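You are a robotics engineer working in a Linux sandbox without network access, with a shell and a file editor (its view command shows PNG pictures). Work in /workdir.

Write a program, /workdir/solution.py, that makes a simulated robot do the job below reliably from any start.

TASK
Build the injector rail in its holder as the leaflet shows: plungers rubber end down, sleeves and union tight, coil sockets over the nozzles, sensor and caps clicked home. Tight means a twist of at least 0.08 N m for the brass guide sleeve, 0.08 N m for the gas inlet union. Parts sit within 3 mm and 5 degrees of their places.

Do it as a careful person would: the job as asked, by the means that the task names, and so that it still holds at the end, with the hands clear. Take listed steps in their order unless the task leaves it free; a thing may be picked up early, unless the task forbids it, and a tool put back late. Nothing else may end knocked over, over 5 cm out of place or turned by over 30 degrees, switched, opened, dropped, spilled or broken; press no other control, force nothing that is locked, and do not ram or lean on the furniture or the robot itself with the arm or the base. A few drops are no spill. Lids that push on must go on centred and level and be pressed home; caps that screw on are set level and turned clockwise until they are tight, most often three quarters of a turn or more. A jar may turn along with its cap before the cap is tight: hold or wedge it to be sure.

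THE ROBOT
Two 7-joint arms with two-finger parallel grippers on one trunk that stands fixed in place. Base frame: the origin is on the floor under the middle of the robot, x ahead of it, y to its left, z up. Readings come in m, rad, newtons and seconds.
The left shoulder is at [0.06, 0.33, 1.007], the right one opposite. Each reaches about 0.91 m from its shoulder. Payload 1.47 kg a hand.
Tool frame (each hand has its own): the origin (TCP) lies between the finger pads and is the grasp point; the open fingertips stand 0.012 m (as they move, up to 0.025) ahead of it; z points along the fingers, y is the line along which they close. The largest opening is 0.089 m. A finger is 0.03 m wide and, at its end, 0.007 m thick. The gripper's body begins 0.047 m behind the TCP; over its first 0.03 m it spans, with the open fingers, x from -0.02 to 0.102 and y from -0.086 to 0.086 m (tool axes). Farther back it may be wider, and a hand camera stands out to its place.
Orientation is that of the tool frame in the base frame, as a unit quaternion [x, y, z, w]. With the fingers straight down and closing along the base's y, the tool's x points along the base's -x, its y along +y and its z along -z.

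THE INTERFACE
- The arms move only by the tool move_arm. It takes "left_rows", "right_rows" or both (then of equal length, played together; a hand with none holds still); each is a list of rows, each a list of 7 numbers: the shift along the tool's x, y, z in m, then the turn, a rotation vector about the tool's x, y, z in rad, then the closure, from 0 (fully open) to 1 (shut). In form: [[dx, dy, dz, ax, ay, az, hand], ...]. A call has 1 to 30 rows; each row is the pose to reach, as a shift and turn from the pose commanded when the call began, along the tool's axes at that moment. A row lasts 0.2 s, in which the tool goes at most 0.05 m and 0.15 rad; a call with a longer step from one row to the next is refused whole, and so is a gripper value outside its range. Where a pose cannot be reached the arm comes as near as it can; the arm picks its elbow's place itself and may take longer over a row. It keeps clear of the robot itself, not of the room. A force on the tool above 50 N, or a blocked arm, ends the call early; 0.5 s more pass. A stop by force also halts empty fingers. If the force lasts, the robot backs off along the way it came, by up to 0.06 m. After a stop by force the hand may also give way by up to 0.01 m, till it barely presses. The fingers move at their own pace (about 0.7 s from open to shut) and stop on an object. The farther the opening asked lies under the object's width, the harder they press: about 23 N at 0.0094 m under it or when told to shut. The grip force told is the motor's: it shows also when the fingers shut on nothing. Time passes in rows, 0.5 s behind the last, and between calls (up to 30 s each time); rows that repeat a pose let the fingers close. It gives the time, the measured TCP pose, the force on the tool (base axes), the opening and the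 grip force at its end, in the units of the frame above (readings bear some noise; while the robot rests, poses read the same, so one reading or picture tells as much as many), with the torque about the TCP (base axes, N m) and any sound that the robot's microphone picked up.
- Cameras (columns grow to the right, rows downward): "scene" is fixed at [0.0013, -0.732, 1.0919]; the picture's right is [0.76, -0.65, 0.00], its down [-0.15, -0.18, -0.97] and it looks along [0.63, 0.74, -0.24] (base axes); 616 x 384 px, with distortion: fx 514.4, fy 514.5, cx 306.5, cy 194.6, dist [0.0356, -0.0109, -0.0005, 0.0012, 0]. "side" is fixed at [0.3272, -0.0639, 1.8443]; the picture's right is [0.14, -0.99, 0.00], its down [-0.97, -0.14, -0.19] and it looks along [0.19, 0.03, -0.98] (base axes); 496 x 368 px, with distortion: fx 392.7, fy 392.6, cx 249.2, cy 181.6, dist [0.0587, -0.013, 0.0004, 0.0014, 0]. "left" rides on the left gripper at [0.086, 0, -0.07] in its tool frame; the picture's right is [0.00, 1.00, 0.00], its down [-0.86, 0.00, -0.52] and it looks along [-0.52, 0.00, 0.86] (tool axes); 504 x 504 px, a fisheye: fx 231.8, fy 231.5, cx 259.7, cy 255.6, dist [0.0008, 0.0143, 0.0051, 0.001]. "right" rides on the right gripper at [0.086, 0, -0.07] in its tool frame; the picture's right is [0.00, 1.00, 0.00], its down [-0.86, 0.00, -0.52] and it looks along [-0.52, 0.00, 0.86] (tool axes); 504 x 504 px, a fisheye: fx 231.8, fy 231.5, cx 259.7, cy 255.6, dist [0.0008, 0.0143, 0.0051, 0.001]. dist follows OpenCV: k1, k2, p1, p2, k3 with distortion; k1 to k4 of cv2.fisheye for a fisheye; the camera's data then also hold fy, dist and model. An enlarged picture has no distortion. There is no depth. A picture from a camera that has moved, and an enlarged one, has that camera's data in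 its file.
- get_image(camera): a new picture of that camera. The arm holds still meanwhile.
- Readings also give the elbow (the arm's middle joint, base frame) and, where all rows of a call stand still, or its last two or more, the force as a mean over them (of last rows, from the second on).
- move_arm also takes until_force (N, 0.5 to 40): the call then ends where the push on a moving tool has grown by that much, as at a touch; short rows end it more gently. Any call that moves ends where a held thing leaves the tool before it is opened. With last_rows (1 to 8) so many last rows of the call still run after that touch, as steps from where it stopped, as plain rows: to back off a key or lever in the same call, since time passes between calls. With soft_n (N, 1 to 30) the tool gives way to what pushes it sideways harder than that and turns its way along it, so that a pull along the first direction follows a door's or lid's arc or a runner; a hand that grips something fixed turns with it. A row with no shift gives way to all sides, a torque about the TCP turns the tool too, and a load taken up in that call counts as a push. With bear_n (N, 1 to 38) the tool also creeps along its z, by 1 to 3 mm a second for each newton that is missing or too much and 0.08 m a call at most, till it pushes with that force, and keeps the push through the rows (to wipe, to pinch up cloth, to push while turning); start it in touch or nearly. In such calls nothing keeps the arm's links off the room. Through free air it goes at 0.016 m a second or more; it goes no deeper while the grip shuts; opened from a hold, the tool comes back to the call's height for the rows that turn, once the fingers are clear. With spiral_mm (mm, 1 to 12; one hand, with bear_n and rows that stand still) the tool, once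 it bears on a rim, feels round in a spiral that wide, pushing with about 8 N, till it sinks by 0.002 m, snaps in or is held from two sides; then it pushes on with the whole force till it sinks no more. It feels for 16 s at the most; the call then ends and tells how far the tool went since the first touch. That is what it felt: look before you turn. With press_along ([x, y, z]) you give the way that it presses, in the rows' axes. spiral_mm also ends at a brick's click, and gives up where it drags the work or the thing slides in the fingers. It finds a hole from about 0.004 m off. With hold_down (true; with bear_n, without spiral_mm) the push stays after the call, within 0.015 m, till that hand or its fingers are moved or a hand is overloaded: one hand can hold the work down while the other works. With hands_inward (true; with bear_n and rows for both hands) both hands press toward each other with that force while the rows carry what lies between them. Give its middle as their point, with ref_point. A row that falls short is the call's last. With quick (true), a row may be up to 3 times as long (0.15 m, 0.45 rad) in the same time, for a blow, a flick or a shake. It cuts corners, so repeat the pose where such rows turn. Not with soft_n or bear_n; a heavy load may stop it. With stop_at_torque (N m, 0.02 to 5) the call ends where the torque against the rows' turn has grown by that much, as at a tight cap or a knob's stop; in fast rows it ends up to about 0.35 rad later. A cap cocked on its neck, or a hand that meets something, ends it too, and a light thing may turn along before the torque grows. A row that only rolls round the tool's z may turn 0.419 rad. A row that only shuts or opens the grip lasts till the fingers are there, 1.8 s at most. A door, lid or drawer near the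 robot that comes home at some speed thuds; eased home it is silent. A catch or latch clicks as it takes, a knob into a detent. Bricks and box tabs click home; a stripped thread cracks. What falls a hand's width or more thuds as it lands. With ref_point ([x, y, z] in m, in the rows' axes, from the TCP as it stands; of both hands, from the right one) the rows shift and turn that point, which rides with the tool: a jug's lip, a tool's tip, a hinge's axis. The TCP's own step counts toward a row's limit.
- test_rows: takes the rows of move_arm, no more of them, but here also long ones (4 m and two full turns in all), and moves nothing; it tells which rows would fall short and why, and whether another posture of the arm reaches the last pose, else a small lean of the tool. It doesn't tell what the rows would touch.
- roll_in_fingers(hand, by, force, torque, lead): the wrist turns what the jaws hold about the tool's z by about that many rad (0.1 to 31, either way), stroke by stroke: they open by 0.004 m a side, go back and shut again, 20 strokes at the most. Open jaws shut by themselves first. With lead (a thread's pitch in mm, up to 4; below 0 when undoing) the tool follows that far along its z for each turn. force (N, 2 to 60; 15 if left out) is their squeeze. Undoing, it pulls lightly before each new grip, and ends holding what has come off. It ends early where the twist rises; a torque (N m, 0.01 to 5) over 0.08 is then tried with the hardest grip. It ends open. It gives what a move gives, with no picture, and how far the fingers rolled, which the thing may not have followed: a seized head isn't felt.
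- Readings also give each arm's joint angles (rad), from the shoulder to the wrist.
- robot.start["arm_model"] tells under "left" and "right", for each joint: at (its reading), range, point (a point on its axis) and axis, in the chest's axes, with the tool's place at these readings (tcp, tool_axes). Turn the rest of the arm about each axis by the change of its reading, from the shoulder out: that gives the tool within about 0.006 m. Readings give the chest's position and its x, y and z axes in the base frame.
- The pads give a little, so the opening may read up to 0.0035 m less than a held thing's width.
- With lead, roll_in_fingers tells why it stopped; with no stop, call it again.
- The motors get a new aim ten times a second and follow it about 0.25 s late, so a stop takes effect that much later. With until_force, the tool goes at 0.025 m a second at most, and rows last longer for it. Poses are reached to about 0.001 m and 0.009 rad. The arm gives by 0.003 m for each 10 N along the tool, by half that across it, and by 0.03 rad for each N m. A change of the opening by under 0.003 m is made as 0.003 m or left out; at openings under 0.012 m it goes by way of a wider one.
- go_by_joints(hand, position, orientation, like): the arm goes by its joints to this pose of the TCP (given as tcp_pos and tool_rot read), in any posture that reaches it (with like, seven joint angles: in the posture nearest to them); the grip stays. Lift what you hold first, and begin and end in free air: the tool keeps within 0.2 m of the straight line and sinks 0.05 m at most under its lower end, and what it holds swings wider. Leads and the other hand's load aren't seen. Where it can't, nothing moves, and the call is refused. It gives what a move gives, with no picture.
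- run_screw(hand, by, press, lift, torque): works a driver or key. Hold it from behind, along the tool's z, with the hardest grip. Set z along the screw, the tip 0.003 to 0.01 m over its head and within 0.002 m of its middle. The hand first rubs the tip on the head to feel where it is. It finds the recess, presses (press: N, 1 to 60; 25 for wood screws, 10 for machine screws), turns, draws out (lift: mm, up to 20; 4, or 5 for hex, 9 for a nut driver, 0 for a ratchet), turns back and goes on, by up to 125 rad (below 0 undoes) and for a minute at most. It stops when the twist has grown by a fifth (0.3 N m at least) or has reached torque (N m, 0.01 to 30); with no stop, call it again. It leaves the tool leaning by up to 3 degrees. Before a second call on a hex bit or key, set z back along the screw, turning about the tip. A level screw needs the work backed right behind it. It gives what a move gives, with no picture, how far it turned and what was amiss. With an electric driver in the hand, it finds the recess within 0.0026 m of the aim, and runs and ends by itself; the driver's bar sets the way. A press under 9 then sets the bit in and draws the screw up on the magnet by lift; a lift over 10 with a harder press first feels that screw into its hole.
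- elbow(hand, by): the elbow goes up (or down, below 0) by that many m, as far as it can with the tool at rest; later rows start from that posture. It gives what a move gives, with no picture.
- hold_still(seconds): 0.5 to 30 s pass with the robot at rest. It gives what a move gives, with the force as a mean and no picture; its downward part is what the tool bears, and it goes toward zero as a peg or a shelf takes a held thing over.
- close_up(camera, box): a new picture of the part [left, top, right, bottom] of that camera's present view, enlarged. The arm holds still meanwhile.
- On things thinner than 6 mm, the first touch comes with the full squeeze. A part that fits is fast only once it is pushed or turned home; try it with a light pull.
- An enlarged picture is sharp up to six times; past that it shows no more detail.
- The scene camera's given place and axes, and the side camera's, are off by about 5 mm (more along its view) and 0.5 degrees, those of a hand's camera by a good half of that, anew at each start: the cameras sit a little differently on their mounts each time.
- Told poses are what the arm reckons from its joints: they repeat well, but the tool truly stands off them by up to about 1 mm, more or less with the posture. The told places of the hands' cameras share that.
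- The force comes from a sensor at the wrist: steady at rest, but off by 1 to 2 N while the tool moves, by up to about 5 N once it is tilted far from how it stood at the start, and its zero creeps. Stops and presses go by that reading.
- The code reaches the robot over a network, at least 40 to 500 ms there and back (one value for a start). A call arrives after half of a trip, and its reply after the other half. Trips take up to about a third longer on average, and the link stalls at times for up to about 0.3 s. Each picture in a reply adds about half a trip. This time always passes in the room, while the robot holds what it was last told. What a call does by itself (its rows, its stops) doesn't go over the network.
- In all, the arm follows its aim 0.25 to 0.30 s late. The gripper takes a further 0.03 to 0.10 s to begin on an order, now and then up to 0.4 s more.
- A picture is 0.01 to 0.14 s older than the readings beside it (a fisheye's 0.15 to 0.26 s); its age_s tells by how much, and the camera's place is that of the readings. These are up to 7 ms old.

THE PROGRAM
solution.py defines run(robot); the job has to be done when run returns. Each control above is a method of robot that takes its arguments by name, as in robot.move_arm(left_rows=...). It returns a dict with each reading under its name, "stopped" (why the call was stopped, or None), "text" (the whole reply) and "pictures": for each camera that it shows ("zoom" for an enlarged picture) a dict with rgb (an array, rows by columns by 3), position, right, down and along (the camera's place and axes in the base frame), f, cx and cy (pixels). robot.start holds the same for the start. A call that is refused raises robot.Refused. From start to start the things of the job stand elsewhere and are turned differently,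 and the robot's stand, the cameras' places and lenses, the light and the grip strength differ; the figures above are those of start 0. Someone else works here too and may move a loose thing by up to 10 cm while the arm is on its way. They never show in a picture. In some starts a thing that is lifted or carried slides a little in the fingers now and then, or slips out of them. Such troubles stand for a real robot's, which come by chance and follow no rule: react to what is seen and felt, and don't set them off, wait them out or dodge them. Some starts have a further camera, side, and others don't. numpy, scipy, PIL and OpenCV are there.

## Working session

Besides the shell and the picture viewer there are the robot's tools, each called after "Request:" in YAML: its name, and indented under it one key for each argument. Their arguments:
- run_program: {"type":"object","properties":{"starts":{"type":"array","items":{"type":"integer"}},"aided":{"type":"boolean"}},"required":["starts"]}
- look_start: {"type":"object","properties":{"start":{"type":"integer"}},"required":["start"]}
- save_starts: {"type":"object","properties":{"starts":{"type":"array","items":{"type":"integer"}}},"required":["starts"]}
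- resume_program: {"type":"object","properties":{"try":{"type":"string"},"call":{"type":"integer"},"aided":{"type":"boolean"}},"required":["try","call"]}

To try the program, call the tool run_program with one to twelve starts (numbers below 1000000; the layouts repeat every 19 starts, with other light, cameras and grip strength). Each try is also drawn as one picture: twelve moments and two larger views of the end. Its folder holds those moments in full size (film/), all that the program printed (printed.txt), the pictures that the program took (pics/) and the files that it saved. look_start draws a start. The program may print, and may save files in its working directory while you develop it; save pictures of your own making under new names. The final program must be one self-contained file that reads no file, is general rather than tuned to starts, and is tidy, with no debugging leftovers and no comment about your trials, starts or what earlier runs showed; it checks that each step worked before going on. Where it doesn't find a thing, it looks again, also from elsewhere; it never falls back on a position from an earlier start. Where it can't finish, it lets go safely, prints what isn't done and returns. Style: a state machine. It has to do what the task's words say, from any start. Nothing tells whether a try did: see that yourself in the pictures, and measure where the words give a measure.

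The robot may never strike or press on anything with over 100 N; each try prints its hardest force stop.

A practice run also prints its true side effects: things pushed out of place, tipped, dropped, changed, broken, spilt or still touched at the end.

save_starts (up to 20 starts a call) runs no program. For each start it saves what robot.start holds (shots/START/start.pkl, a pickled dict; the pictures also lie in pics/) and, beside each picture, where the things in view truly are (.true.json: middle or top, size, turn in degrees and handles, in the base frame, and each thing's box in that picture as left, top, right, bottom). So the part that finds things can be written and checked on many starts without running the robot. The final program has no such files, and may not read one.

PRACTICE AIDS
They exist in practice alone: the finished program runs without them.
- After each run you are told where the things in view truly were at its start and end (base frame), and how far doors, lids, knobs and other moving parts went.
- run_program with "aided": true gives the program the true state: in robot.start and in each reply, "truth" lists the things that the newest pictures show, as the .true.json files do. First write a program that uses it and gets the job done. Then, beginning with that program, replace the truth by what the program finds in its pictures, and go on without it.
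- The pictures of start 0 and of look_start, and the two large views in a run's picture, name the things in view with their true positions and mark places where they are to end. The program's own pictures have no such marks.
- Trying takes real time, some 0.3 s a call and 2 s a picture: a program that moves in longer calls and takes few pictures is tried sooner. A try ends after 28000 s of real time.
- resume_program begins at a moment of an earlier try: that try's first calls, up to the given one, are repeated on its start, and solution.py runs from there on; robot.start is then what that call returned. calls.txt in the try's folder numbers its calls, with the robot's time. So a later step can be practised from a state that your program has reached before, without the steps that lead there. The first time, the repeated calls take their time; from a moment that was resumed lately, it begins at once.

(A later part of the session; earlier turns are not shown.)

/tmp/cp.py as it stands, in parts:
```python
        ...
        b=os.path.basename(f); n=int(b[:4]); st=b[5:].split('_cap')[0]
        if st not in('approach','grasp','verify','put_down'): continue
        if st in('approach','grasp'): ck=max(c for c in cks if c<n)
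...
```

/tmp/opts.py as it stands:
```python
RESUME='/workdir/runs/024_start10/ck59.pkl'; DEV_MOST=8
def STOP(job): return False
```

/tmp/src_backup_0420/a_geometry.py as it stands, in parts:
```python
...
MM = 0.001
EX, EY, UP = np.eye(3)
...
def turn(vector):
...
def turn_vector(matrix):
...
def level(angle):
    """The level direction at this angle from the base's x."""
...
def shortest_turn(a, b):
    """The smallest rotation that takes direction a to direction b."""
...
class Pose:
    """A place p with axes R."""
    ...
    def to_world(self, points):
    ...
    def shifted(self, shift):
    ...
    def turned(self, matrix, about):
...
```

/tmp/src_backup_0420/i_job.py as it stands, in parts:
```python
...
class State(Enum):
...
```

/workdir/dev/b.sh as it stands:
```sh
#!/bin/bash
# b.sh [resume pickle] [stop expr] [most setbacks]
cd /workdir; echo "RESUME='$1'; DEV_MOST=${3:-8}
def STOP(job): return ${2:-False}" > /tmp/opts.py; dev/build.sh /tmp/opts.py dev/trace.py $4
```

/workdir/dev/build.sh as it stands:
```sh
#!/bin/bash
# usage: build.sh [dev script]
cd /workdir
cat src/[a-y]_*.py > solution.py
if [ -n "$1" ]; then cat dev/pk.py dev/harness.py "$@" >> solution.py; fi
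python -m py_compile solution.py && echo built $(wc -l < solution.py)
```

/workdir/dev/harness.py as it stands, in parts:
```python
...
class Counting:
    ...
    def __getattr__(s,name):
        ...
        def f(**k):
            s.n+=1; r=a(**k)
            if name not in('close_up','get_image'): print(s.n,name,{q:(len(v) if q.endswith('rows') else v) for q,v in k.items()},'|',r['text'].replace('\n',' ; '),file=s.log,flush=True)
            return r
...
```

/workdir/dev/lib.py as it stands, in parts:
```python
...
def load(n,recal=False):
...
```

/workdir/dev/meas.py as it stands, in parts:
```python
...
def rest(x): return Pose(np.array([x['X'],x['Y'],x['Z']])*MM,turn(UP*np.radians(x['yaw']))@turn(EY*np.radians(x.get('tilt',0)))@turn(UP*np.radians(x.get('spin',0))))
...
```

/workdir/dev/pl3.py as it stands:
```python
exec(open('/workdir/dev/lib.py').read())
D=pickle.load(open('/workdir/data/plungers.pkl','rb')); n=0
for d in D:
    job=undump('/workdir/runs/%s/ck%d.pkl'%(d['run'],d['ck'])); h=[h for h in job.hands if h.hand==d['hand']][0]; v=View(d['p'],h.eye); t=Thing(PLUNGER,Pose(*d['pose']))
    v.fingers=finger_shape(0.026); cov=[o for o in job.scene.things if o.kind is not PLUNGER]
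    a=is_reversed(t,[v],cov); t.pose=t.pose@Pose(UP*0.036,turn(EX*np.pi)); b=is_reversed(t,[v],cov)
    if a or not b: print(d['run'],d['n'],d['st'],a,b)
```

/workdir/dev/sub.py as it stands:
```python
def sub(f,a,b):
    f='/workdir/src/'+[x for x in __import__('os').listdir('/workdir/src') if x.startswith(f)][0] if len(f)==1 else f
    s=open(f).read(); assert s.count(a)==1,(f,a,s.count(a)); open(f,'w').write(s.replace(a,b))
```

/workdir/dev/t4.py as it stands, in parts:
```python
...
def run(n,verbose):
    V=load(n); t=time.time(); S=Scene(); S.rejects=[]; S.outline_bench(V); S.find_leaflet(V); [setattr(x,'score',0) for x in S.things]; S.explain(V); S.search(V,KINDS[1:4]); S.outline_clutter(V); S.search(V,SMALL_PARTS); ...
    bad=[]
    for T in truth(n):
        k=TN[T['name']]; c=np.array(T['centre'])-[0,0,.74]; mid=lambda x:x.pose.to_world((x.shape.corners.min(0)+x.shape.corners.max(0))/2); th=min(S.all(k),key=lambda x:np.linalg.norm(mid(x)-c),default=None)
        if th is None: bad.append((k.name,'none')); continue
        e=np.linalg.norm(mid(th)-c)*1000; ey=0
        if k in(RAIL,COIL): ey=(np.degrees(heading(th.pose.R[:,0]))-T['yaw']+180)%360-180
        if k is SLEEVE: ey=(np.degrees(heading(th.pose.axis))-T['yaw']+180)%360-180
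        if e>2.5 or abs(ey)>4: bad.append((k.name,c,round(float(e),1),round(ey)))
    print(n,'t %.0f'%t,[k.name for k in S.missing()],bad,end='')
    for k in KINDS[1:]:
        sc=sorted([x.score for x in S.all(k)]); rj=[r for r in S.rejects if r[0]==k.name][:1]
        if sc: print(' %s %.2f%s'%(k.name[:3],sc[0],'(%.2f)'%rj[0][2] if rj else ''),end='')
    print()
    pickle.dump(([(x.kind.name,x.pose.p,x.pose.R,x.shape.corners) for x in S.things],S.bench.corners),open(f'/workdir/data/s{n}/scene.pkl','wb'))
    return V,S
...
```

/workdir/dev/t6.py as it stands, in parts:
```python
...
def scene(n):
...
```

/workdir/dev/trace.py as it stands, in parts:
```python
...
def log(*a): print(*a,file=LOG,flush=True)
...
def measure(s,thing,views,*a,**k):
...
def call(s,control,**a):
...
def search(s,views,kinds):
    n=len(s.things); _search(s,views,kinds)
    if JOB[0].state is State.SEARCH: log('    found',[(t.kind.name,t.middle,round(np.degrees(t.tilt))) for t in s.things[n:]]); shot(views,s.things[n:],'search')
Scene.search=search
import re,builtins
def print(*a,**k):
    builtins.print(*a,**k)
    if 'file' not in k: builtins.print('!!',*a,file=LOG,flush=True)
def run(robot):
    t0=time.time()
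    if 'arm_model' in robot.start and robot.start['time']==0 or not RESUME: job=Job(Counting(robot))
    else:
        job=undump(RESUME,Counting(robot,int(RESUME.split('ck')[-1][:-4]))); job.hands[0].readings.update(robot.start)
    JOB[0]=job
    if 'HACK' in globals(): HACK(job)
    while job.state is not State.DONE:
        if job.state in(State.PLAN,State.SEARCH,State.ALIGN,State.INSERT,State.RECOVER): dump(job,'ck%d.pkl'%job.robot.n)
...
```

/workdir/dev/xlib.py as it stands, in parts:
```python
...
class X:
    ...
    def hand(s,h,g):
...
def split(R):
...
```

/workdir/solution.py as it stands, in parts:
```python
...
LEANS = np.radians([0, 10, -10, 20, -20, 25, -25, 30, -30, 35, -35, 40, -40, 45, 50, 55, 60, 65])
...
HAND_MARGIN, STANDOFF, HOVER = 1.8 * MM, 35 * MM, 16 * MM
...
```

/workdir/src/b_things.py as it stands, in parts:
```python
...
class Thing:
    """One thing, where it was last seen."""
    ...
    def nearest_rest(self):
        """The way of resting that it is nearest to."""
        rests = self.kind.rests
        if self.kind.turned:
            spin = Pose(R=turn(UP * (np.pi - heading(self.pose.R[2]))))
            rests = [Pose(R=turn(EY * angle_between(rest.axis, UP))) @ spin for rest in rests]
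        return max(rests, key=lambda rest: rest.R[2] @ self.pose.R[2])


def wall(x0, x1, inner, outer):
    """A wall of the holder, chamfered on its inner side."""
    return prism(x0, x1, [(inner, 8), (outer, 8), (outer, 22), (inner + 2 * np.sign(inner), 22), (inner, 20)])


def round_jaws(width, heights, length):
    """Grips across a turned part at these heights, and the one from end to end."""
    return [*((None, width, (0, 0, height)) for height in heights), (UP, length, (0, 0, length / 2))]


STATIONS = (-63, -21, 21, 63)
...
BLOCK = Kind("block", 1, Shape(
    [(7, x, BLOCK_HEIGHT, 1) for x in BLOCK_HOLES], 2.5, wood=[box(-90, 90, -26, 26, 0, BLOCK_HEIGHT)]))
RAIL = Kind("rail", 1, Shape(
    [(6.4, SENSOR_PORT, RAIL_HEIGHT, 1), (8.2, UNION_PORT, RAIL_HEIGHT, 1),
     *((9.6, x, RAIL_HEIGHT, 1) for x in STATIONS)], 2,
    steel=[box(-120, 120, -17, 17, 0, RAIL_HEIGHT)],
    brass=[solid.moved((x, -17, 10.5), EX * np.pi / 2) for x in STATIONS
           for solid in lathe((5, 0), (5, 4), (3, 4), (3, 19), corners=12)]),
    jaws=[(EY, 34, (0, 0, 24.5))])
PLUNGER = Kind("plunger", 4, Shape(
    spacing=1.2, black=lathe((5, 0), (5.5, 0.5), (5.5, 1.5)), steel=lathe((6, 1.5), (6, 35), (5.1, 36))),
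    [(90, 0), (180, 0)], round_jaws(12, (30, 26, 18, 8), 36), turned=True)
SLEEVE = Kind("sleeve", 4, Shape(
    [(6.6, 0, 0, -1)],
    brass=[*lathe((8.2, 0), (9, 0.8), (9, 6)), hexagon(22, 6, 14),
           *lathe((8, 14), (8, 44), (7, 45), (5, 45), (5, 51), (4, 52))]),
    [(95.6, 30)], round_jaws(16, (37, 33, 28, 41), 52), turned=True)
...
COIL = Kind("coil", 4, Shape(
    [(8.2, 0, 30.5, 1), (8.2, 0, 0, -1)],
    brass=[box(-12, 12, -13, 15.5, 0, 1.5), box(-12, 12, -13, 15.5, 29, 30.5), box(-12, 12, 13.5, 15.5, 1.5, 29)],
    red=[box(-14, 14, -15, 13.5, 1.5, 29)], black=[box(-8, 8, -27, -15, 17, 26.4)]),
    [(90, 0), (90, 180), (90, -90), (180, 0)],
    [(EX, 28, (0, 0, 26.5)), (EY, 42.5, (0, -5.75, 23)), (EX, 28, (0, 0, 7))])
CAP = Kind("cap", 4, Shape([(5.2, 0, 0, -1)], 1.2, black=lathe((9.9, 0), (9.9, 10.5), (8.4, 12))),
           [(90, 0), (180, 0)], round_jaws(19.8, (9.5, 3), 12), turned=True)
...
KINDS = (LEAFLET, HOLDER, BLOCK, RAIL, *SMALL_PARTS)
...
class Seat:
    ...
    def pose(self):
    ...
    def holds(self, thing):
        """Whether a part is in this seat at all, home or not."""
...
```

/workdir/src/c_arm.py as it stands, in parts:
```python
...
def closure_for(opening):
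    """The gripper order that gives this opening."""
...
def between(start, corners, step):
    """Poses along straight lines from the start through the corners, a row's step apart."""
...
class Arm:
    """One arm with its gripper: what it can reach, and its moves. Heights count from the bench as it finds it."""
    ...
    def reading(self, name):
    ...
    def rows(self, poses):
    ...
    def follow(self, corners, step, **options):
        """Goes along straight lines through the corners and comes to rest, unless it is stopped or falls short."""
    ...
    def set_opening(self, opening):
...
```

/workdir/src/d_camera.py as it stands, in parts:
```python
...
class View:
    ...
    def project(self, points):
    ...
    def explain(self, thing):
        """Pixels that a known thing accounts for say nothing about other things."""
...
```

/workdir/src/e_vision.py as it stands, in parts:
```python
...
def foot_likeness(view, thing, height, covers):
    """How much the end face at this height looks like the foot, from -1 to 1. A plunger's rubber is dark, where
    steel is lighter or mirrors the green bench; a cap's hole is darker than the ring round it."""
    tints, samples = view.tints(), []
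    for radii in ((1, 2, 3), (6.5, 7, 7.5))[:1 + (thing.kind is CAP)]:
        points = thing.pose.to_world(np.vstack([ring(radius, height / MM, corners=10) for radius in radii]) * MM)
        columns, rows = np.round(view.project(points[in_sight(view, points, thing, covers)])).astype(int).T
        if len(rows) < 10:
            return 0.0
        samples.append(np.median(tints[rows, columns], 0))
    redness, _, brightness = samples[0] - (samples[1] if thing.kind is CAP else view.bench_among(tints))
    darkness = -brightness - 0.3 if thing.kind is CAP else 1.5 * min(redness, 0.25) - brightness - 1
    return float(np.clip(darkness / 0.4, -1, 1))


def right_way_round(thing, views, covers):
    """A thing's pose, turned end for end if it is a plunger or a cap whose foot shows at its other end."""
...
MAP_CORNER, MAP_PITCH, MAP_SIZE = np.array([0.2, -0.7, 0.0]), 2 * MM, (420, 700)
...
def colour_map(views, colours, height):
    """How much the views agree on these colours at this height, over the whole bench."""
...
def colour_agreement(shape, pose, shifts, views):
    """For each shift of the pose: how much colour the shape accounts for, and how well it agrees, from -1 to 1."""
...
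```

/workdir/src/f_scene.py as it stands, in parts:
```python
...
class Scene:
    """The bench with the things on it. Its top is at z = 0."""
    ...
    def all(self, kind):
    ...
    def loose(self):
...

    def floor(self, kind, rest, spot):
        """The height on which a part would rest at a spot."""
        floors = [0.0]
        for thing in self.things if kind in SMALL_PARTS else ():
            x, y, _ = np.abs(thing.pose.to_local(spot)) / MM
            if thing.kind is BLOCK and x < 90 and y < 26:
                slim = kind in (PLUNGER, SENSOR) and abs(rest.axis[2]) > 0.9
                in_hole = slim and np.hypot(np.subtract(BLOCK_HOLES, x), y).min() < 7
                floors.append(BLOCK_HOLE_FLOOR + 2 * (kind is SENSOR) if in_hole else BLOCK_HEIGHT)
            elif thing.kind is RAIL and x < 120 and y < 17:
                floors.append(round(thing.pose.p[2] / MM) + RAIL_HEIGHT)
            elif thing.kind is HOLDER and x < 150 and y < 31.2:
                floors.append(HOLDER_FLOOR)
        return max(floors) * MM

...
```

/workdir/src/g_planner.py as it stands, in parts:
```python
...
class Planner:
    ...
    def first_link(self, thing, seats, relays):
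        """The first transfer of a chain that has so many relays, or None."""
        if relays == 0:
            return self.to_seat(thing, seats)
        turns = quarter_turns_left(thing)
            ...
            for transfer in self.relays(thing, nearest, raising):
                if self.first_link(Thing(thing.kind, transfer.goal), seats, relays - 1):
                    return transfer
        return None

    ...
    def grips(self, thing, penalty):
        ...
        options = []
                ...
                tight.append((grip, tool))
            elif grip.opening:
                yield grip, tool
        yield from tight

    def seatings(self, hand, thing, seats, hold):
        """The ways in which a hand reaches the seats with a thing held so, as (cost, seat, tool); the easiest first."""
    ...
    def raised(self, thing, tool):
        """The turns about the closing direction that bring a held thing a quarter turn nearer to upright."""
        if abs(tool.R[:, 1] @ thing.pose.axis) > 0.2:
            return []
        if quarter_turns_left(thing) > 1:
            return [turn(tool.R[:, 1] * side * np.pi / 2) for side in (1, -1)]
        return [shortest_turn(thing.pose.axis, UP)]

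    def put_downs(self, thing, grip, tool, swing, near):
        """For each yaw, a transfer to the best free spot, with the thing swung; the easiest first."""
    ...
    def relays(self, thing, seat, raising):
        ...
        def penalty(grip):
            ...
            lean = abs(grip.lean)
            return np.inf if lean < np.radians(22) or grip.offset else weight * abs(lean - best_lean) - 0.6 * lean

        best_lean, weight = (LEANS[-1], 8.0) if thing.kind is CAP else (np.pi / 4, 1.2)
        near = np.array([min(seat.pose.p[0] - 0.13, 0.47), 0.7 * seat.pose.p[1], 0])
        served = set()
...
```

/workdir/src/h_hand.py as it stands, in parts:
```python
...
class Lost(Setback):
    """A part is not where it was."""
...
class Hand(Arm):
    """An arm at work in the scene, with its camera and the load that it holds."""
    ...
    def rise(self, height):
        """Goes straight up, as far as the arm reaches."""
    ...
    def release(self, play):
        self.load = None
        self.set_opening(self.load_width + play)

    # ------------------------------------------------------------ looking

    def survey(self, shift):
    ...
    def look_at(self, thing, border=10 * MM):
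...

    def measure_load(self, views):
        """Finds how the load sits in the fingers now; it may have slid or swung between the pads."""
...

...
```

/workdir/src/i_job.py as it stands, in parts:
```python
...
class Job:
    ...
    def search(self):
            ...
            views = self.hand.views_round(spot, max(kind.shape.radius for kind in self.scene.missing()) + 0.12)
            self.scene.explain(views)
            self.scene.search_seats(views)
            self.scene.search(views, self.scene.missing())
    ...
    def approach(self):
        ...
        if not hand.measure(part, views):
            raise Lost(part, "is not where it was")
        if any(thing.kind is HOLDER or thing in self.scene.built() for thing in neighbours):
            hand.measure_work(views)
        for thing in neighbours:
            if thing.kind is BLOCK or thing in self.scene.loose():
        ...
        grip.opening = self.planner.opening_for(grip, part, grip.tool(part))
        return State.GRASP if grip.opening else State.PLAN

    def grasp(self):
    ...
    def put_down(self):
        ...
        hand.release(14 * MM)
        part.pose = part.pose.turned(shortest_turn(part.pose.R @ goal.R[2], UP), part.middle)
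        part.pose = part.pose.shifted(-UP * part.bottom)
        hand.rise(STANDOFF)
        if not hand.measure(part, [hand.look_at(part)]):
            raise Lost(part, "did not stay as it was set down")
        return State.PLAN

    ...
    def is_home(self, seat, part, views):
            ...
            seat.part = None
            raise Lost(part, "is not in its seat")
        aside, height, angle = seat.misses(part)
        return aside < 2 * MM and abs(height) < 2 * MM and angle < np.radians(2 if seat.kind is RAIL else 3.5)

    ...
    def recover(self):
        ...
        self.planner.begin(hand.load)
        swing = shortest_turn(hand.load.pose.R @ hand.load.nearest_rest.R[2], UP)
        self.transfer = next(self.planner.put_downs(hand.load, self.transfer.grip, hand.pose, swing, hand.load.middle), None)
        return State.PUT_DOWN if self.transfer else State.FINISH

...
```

```bash
cd /workdir; sed -i "s/        if st not in('approach','grasp','verify','put_down'): continue/        if st not in('approach','grasp','verify','put_down') or n not in pics: continue/" /tmp/cp.py; python /tmp/cp.py; python /tmp/q.py; for r in runs/02[34]*; do echo $r $(grep -c 'close_up$' $r/calls.txt) $(ls $r/pics/*zoom.png | wc -l) $(tail -1 $r/calls.txt | cut -c1-40); done | head -5
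```

```text
131
[-0.68 -0.67 -0.67 -0.66 -0.66 -0.65 -0.65 -0.64 -0.64 -0.64 -0.64 -0.46] -0.7629437446594238
0.8724543332454101 0.7633770536747554 1.0 [-0. -0. -1.] [ 0.  0. -1.]
1 [ 0.09 -0.1   2.23]3 [ 0.11 -0.08  2.26]4 [ 0.11 -0.11  2.29]6 [ 0.13 -0.21  3.76]7 [ 0.12 -0.2   3.83]8 [ 0.13 -0.2   3.84]0.8162486761205486 0.6905940329419249 0.35779640078544617 [ 0.  0. -1.] [ 0. -0. -1.]
1 [ 0.1  -0.14  4.18]3 [ 0.1  -0.14  3.82]4 [ 0.1  -0.14  3.08]6 [ 0.09 -0.14  4.38]7 [ 0.09 -0.14  4.56]8 [ 0.09 -0.14  4.54]runs/023_start0 178 178 520 1418.0 s move_arm
runs/023_start1 36 36 83 177.6 s go_by_joints
runs/023_start2 203 203 578 1408.0 s go_by_joints
runs/023_start3 208 208 612 1613.2 s go_by_joints
runs/024_start1 226 226 627 1637.3 s move_arm
```

```bash
cd /workdir; python - <<'E'
exec(open('dev/sub.py').read())
sub('e','((1, 2, 3), (6.5, 7, 7.5))','((2, 3, 4), (6.5, 7, 7.5))')
sub('b','''        return max(rests, key=lambda rest: rest.R[2] @ self.pose.R[2])
''','''        return max(rests, key=lambda rest: rest.R[2] @ self.pose.R[2])

    @property
    def settling(self):
        """The turn that takes it into its nearest rest."""
        return shortest_turn(self.pose.R @ self.nearest_rest.R[2], UP)

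    def settled(self):
        """The thing as it will rest when it is let go on the bench."""
        corners = self.pose.to_world(self.shape.corners)
        tipped = Thing(self.kind, self.pose.turned(self.settling, corners[np.argmin(corners[:, 2])]))
        return Thing(self.kind, tipped.pose.shifted(-UP * tipped.bottom))
''')
sub('b','''    jaws=[(EY, 34, (0, 0, 24.5))])''','''    [(90, -90)], [(EY, 34, (0, 0, 24.5)), (UP, 30, (0, -14, 15))])''')
sub('g','''self.first_link(Thing(thing.kind, transfer.goal), seats''','''self.first_link(Thing(thing.kind, transfer.goal).settled(), seats''')
sub('g','''        """The turns about the closing direction that bring a held thing a quarter turn nearer to upright."""
        if abs(''','''        """The turns about the closing direction that bring a held thing a quarter turn nearer to upright.
        The rail is too long for that; it is tilted sideways until it will tip over by itself."""
        if thing.kind is RAIL:
            return [turn(0.6 * turn_vector(shortest_turn(thing.pose.axis, UP)))]
        if abs(''')
sub('g','''            return np.inf if lean < np.radians(22) or grip.offset else weight * abs(lean - best_lean) - 0.6 * lean
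''','''            return np.inf if lean < least_lean or grip.offset else 1.2 * abs(lean - best_lean) - 0.6 * lean
''')
sub('g','''        best_lean, weight = (LEANS[-1], 8.0) if thing.kind is CAP else (np.pi / 4, 1.2)
''','''        least_lean, best_lean = np.radians({RAIL: (0, 0), CAP: (62, 70)}.get(thing.kind, (22, 45)))
''')
sub('h','''    def measure_load(self, views):''','''    def turn_round(self, thing, views):
        """Corrects a thing that was taken the wrong way round, and tells whether it was."""
        before, thing.pose = thing.pose, right_way_round(thing, views, self.scene.things)
        return thing.pose is not before

    def measure_load(self, views):''')
sub('h','''        self.set_opening(self.load_width + play)
''','''        self.set_opening(self.load_width + play)
        if abs(self.pose.R[2, 1]) > 0.5:
            self.follow([self.pose @ Pose(-UP * STANDOFF)], 5 * MM)
''')
sub('i','''            raise Lost(part, "is not where it was")
''','''            raise Lost(part, "is not where it was")
        if hand.turn_round(part, views):
            return State.PLAN
''')
sub('i','''        return State.GRASP if grip.opening else State.PLAN
''','''        if grip.opening:
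            return State.GRASP
        self.planner.banned.append((hand, planned))
        return State.PLAN
''')
sub('i','''        part.pose = part.pose.turned(shortest_turn(part.pose.R @ goal.R[2], UP), part.middle)
        part.pose = part.pose.shifted(-UP * part.bottom)
        hand.rise(STANDOFF)
        if not hand.measure(part, [hand.look_at(part)]):
            raise Lost(part, "did not stay as it was set down")
''','''        part.pose = part.settled().pose
        hand.rise(STANDOFF)
        views = [hand.look_at(part)]
        if not hand.measure(part, views):
            raise Lost(part, "did not stay as it was set down")
        hand.turn_round(part, views)
''')
sub('i','''            raise Lost(part, "is not in its seat")
''','''            raise Lost(part, "is not in its seat")
        self.hand.turn_round(part, views)
''')
sub('i','''        swing = shortest_turn(hand.load.pose.R @ hand.load.nearest_rest.R[2], UP)
        self.transfer = next(self.planner.put_downs(hand.load, self.transfer.grip, hand.pose, swing, hand.load.middle), None)
''','''        put_downs = self.planner.put_downs(hand.load, self.transfer.grip, hand.pose, hand.load.settling, hand.load.middle)
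        self.transfer = next(put_downs, None)
''')
s=open('dev/t4.py').read()
s=s.replace("S.rejects=[]; ","").replace("[setattr(x,'score',0) for x in S.things]; ","")
a=s.index("    for k in KINDS[1:]:"); b=s.index("    print()")
s=s[:a]+"    print(' tilts',*[x.kind.name[:3]+str(round(np.degrees(x.tilt))) for x in S.things if x.kind in(CAP,COIL,PLUNGER,RAIL) and x.tilt>.2],'clutter',sum(x.kind.name=='clutter' for x in S.things),end='')\n"+s[b:]
s=s.replace("if k is SLEEVE:","if k is SLEEVE or k is PLUNGER and 1<th.tilt<2:")
open('dev/t4.py','w').write(s)
E
python dev/pl3.py 2>&1 | tail -1; (python dev/t4.py "range(0,19,2)" > /tmp/a.txt &  python dev/t4.py "range(1,19,2)" > /tmp/b.txt; wait); cat /tmp/a.txt /tmp/b.txt | sort -n | cut -c1-330
```

```text
NameError: name 'is_reversed' is not defined. Did you mean: 'reversed'?
0 t 22 [] [] tilts clutter 1
1 t 17 [] [] tilts clutter 1
2 t 19 [] [] tilts clutter 1
3 t 20 [] [('sleeve', array([ 0.77, -0.02,  0.01]), 2.7, 1)] tilts clutter 1
4 t 20 [] [('cap', array([ 0.77, -0.05,  0.01]), 3.6, 0)] tilts clutter 0
5 t 22 [] [('plunger', array([0.83, 0.42, 0.02]), 2.5, 0)] tilts clutter 1
6 t 21 [] [] tilts clutter 1
7 t 21 [] [] tilts clutter 1
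8 t 18 [] [('coil', array([ 0.74, -0.02,  0.02]), 2.6, 0)] tilts clutter 0
9 t 19 [] [('plunger', array([0.65, 0.22, 0.01]), 1.0, 90)] tilts plu90 clutter 1
10 t 31 [] [('plunger', array([0.66, 0.24, 0.01]), 1.7, 91)] tilts plu90 clutter 1
11 t 14 [] [] tilts clutter 1
12 t 22 [] [] tilts clutter 1
13 t 19 [] [] tilts clutter 1
14 t 27 [] [] tilts clutter 1
15 t 23 [] [] tilts clutter 1
16 t 21 [] [('plunger', array([0.82, 0.29, 0.01]), 1.1, 91), ('plunger', array([0.68, 0.12, 0.01]), 1.0, -89), ('sleeve', array([ 0.67, -0.45,  0.01]), 1.6, -5)] tilts plu90 plu90 clutter 0
17 t 27 [] [] tilts clutter 1
18 t 19 [] [] tilts clutter 1
```

```bash
cd /workdir; cat > /tmp/q.py <<'E'
exec(open('/workdir/dev/t4.py').read().split("if __name__")[0])
ims=[]
for n in (4,8,16):
    V,S=run(n,0); a=colour_map(V,['bench'],0.01); im=np.dstack([np.clip(127+127*a,0,255).astype(np.uint8)]*3)
    b=S.bench.corners[:len(S.bench.corners)//2]; cv2.polylines(im,[np.round((b-MAP_CORNER)[:,:2]/MAP_PITCH).astype(np.int32)],True,(255,0,0))
    ims.append(np.ascontiguousarray(im.transpose(1,0,2)[::-1,::-1]))
    ims.append(cv2.resize(cv2.imread(f'/workdir/shots/{n}/pics/000_scene.png')[...,::-1],(700,420)))
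cv2.imwrite('/workdir/pics/t.png',cv2.resize(np.vstack([np.hstack(ims[::2]),np.hstack(ims[1::2])]),None,fx=.75,fy=.75)[...,::-1])
E
python /tmp/q.py >/dev/null
```

```text
(no output)
```

View /workdir/pics/t.png

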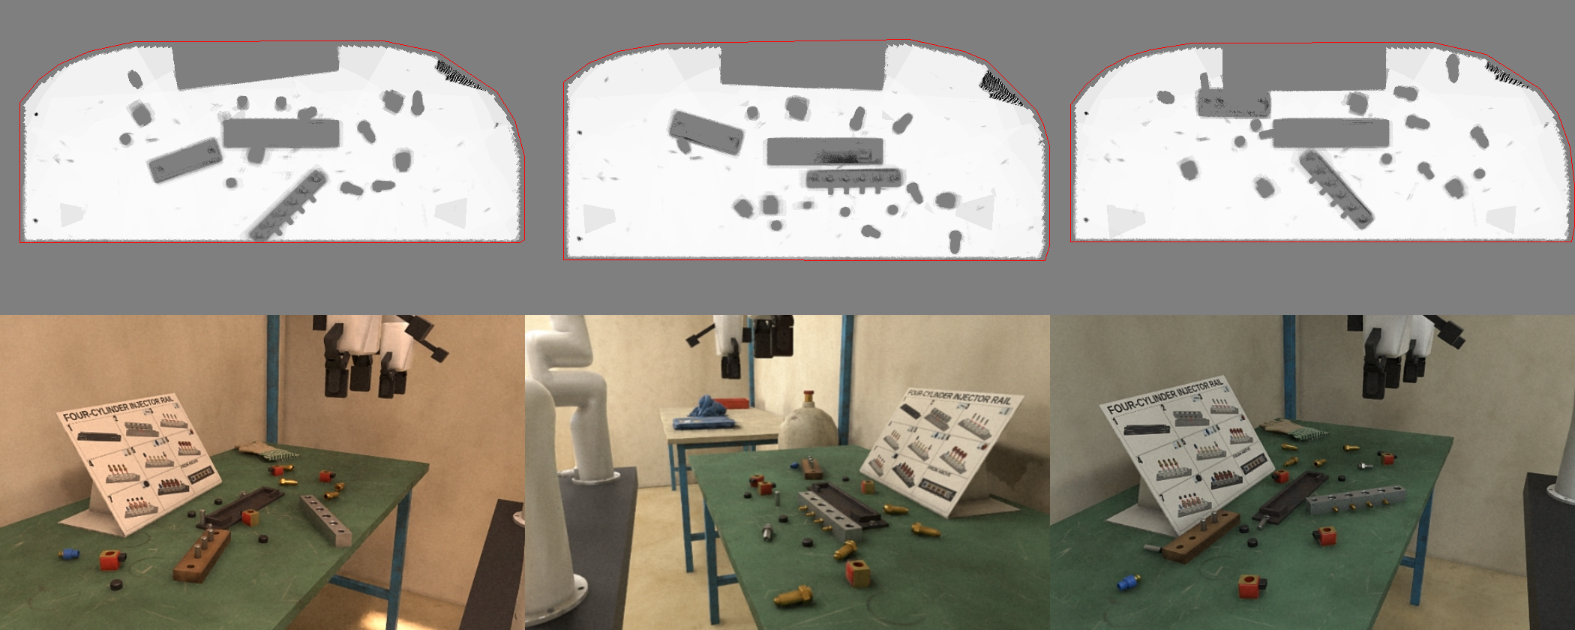

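```bash
cd /workdir; python - <<'E'
exec(open('dev/sub.py').read())
sub('f','''    def floor(self, kind, rest, spot):''','''    def forget_moved(self, views):
        """Drops the loose things in whose place the views show something else."""
        for thing in self.loose() + self.all(BLOCK):
            showing = [view for view in views if view.holds(view.project(thing.pose.to_world(thing.shape.corners))).all()]
            if len(showing) > 1 and colour_agreement(thing.shape, thing.pose, np.zeros((1, 3)), showing)[1][0] < -0.4:
                self.things.remove(thing)

    def floor(self, kind, rest, spot):''')
sub('i','''            self.scene.explain(views)
            self.scene.search_seats''','''            self.scene.forget_moved(views)
            self.scene.explain(views)
            self.scene.search_seats''')
sub('dev/trace.py',"Scene.search=search\n","""Scene.search=search
_forget=Scene.forget_moved
def forget(s,views):
    old=list(s.things); _forget(s,views)
    if len(old)>len(s.things): log('    forgot',[(t.kind.name,t.middle) for t in old if t not in s.things])
Scene.forget_moved=forget
_can=Arm.can_follow
def can(s,c):
    r=s.robot.test_rows(**s.rows(c))['text']
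    if 'every row' not in r: log('    test_rows',len(c),r[:150],s.reading('joint angles'))
    return 'every row' in r
Arm.can_follow=can
""")
sub('dev/trace.py',"if JOB[0].state is State.SEARCH: log(","if JOB[0] and JOB[0].state is State.SEARCH: log(")
sub('dev/harness.py',"if name not in('close_up','get_image')","if name not in('close_up','get_image')")
E
cat > dev/chaos.py <<'E'
MOST_SETBACKS=80
_follow=Hand.follow; RNG=[None]
def follow(s,corners,step,**o):
    j=JOB[0]
    if RNG[0] is None: RNG[0]=np.random.default_rng(int(abs(j.robot.start['left_tcp_pos'][0])*1e6)+j.robot.n+SEED)
    g=RNG[0]
    if s.load and not o and j.state in(State.GRASP,State.PUT_DOWN,State.ALIGN):
        poses=between(s.pose,corners,step); p=CHAOS.get(s.load.kind.name,0.1)
        if j.state is State.GRASP and g.random()<p:
            d=level(g.uniform(0,6.3)); poses+=[poses[-1].turned(turn(np.cross(UP,d)*0.05*k),poses[-1].p).shifted(d*0.012*k+UP*0.003*k) for k in(1,2,3)]
        elif len(poses)>7 and g.random()<p: poses=poses[:g.integers(5,len(poses)+1)]
        else: return _follow(s,corners,step,**o)
        while len(poses)>24: s.call('move_arm',**s.rows(poses[:20])); poses=poses[20:]
        dropped,s.load=s.load,None; rows=s.rows(poses)
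        for r in rows[s.hand+'_rows'][-3:]: r[6]=closure_for(s.load_width+0.012)
        s.call('move_arm',**rows); dropped.pose=s.pose@s.hold; s.closure=closure_for(s.load_width+0.012)
        log('    CHAOS at',dropped.middle)
        raise Lost(dropped,'was dropped on purpose')
    return _follow(s,corners,step,**o)
Hand.follow=follow
E
echo "SEED=1; CHAOS={'rail':0.45,'cap':0.25,'coil':0.25}" > /tmp/c.py; dev/b.sh "" False 30 "/tmp/c.py dev/chaos.py"
```

```text
built 2150
```

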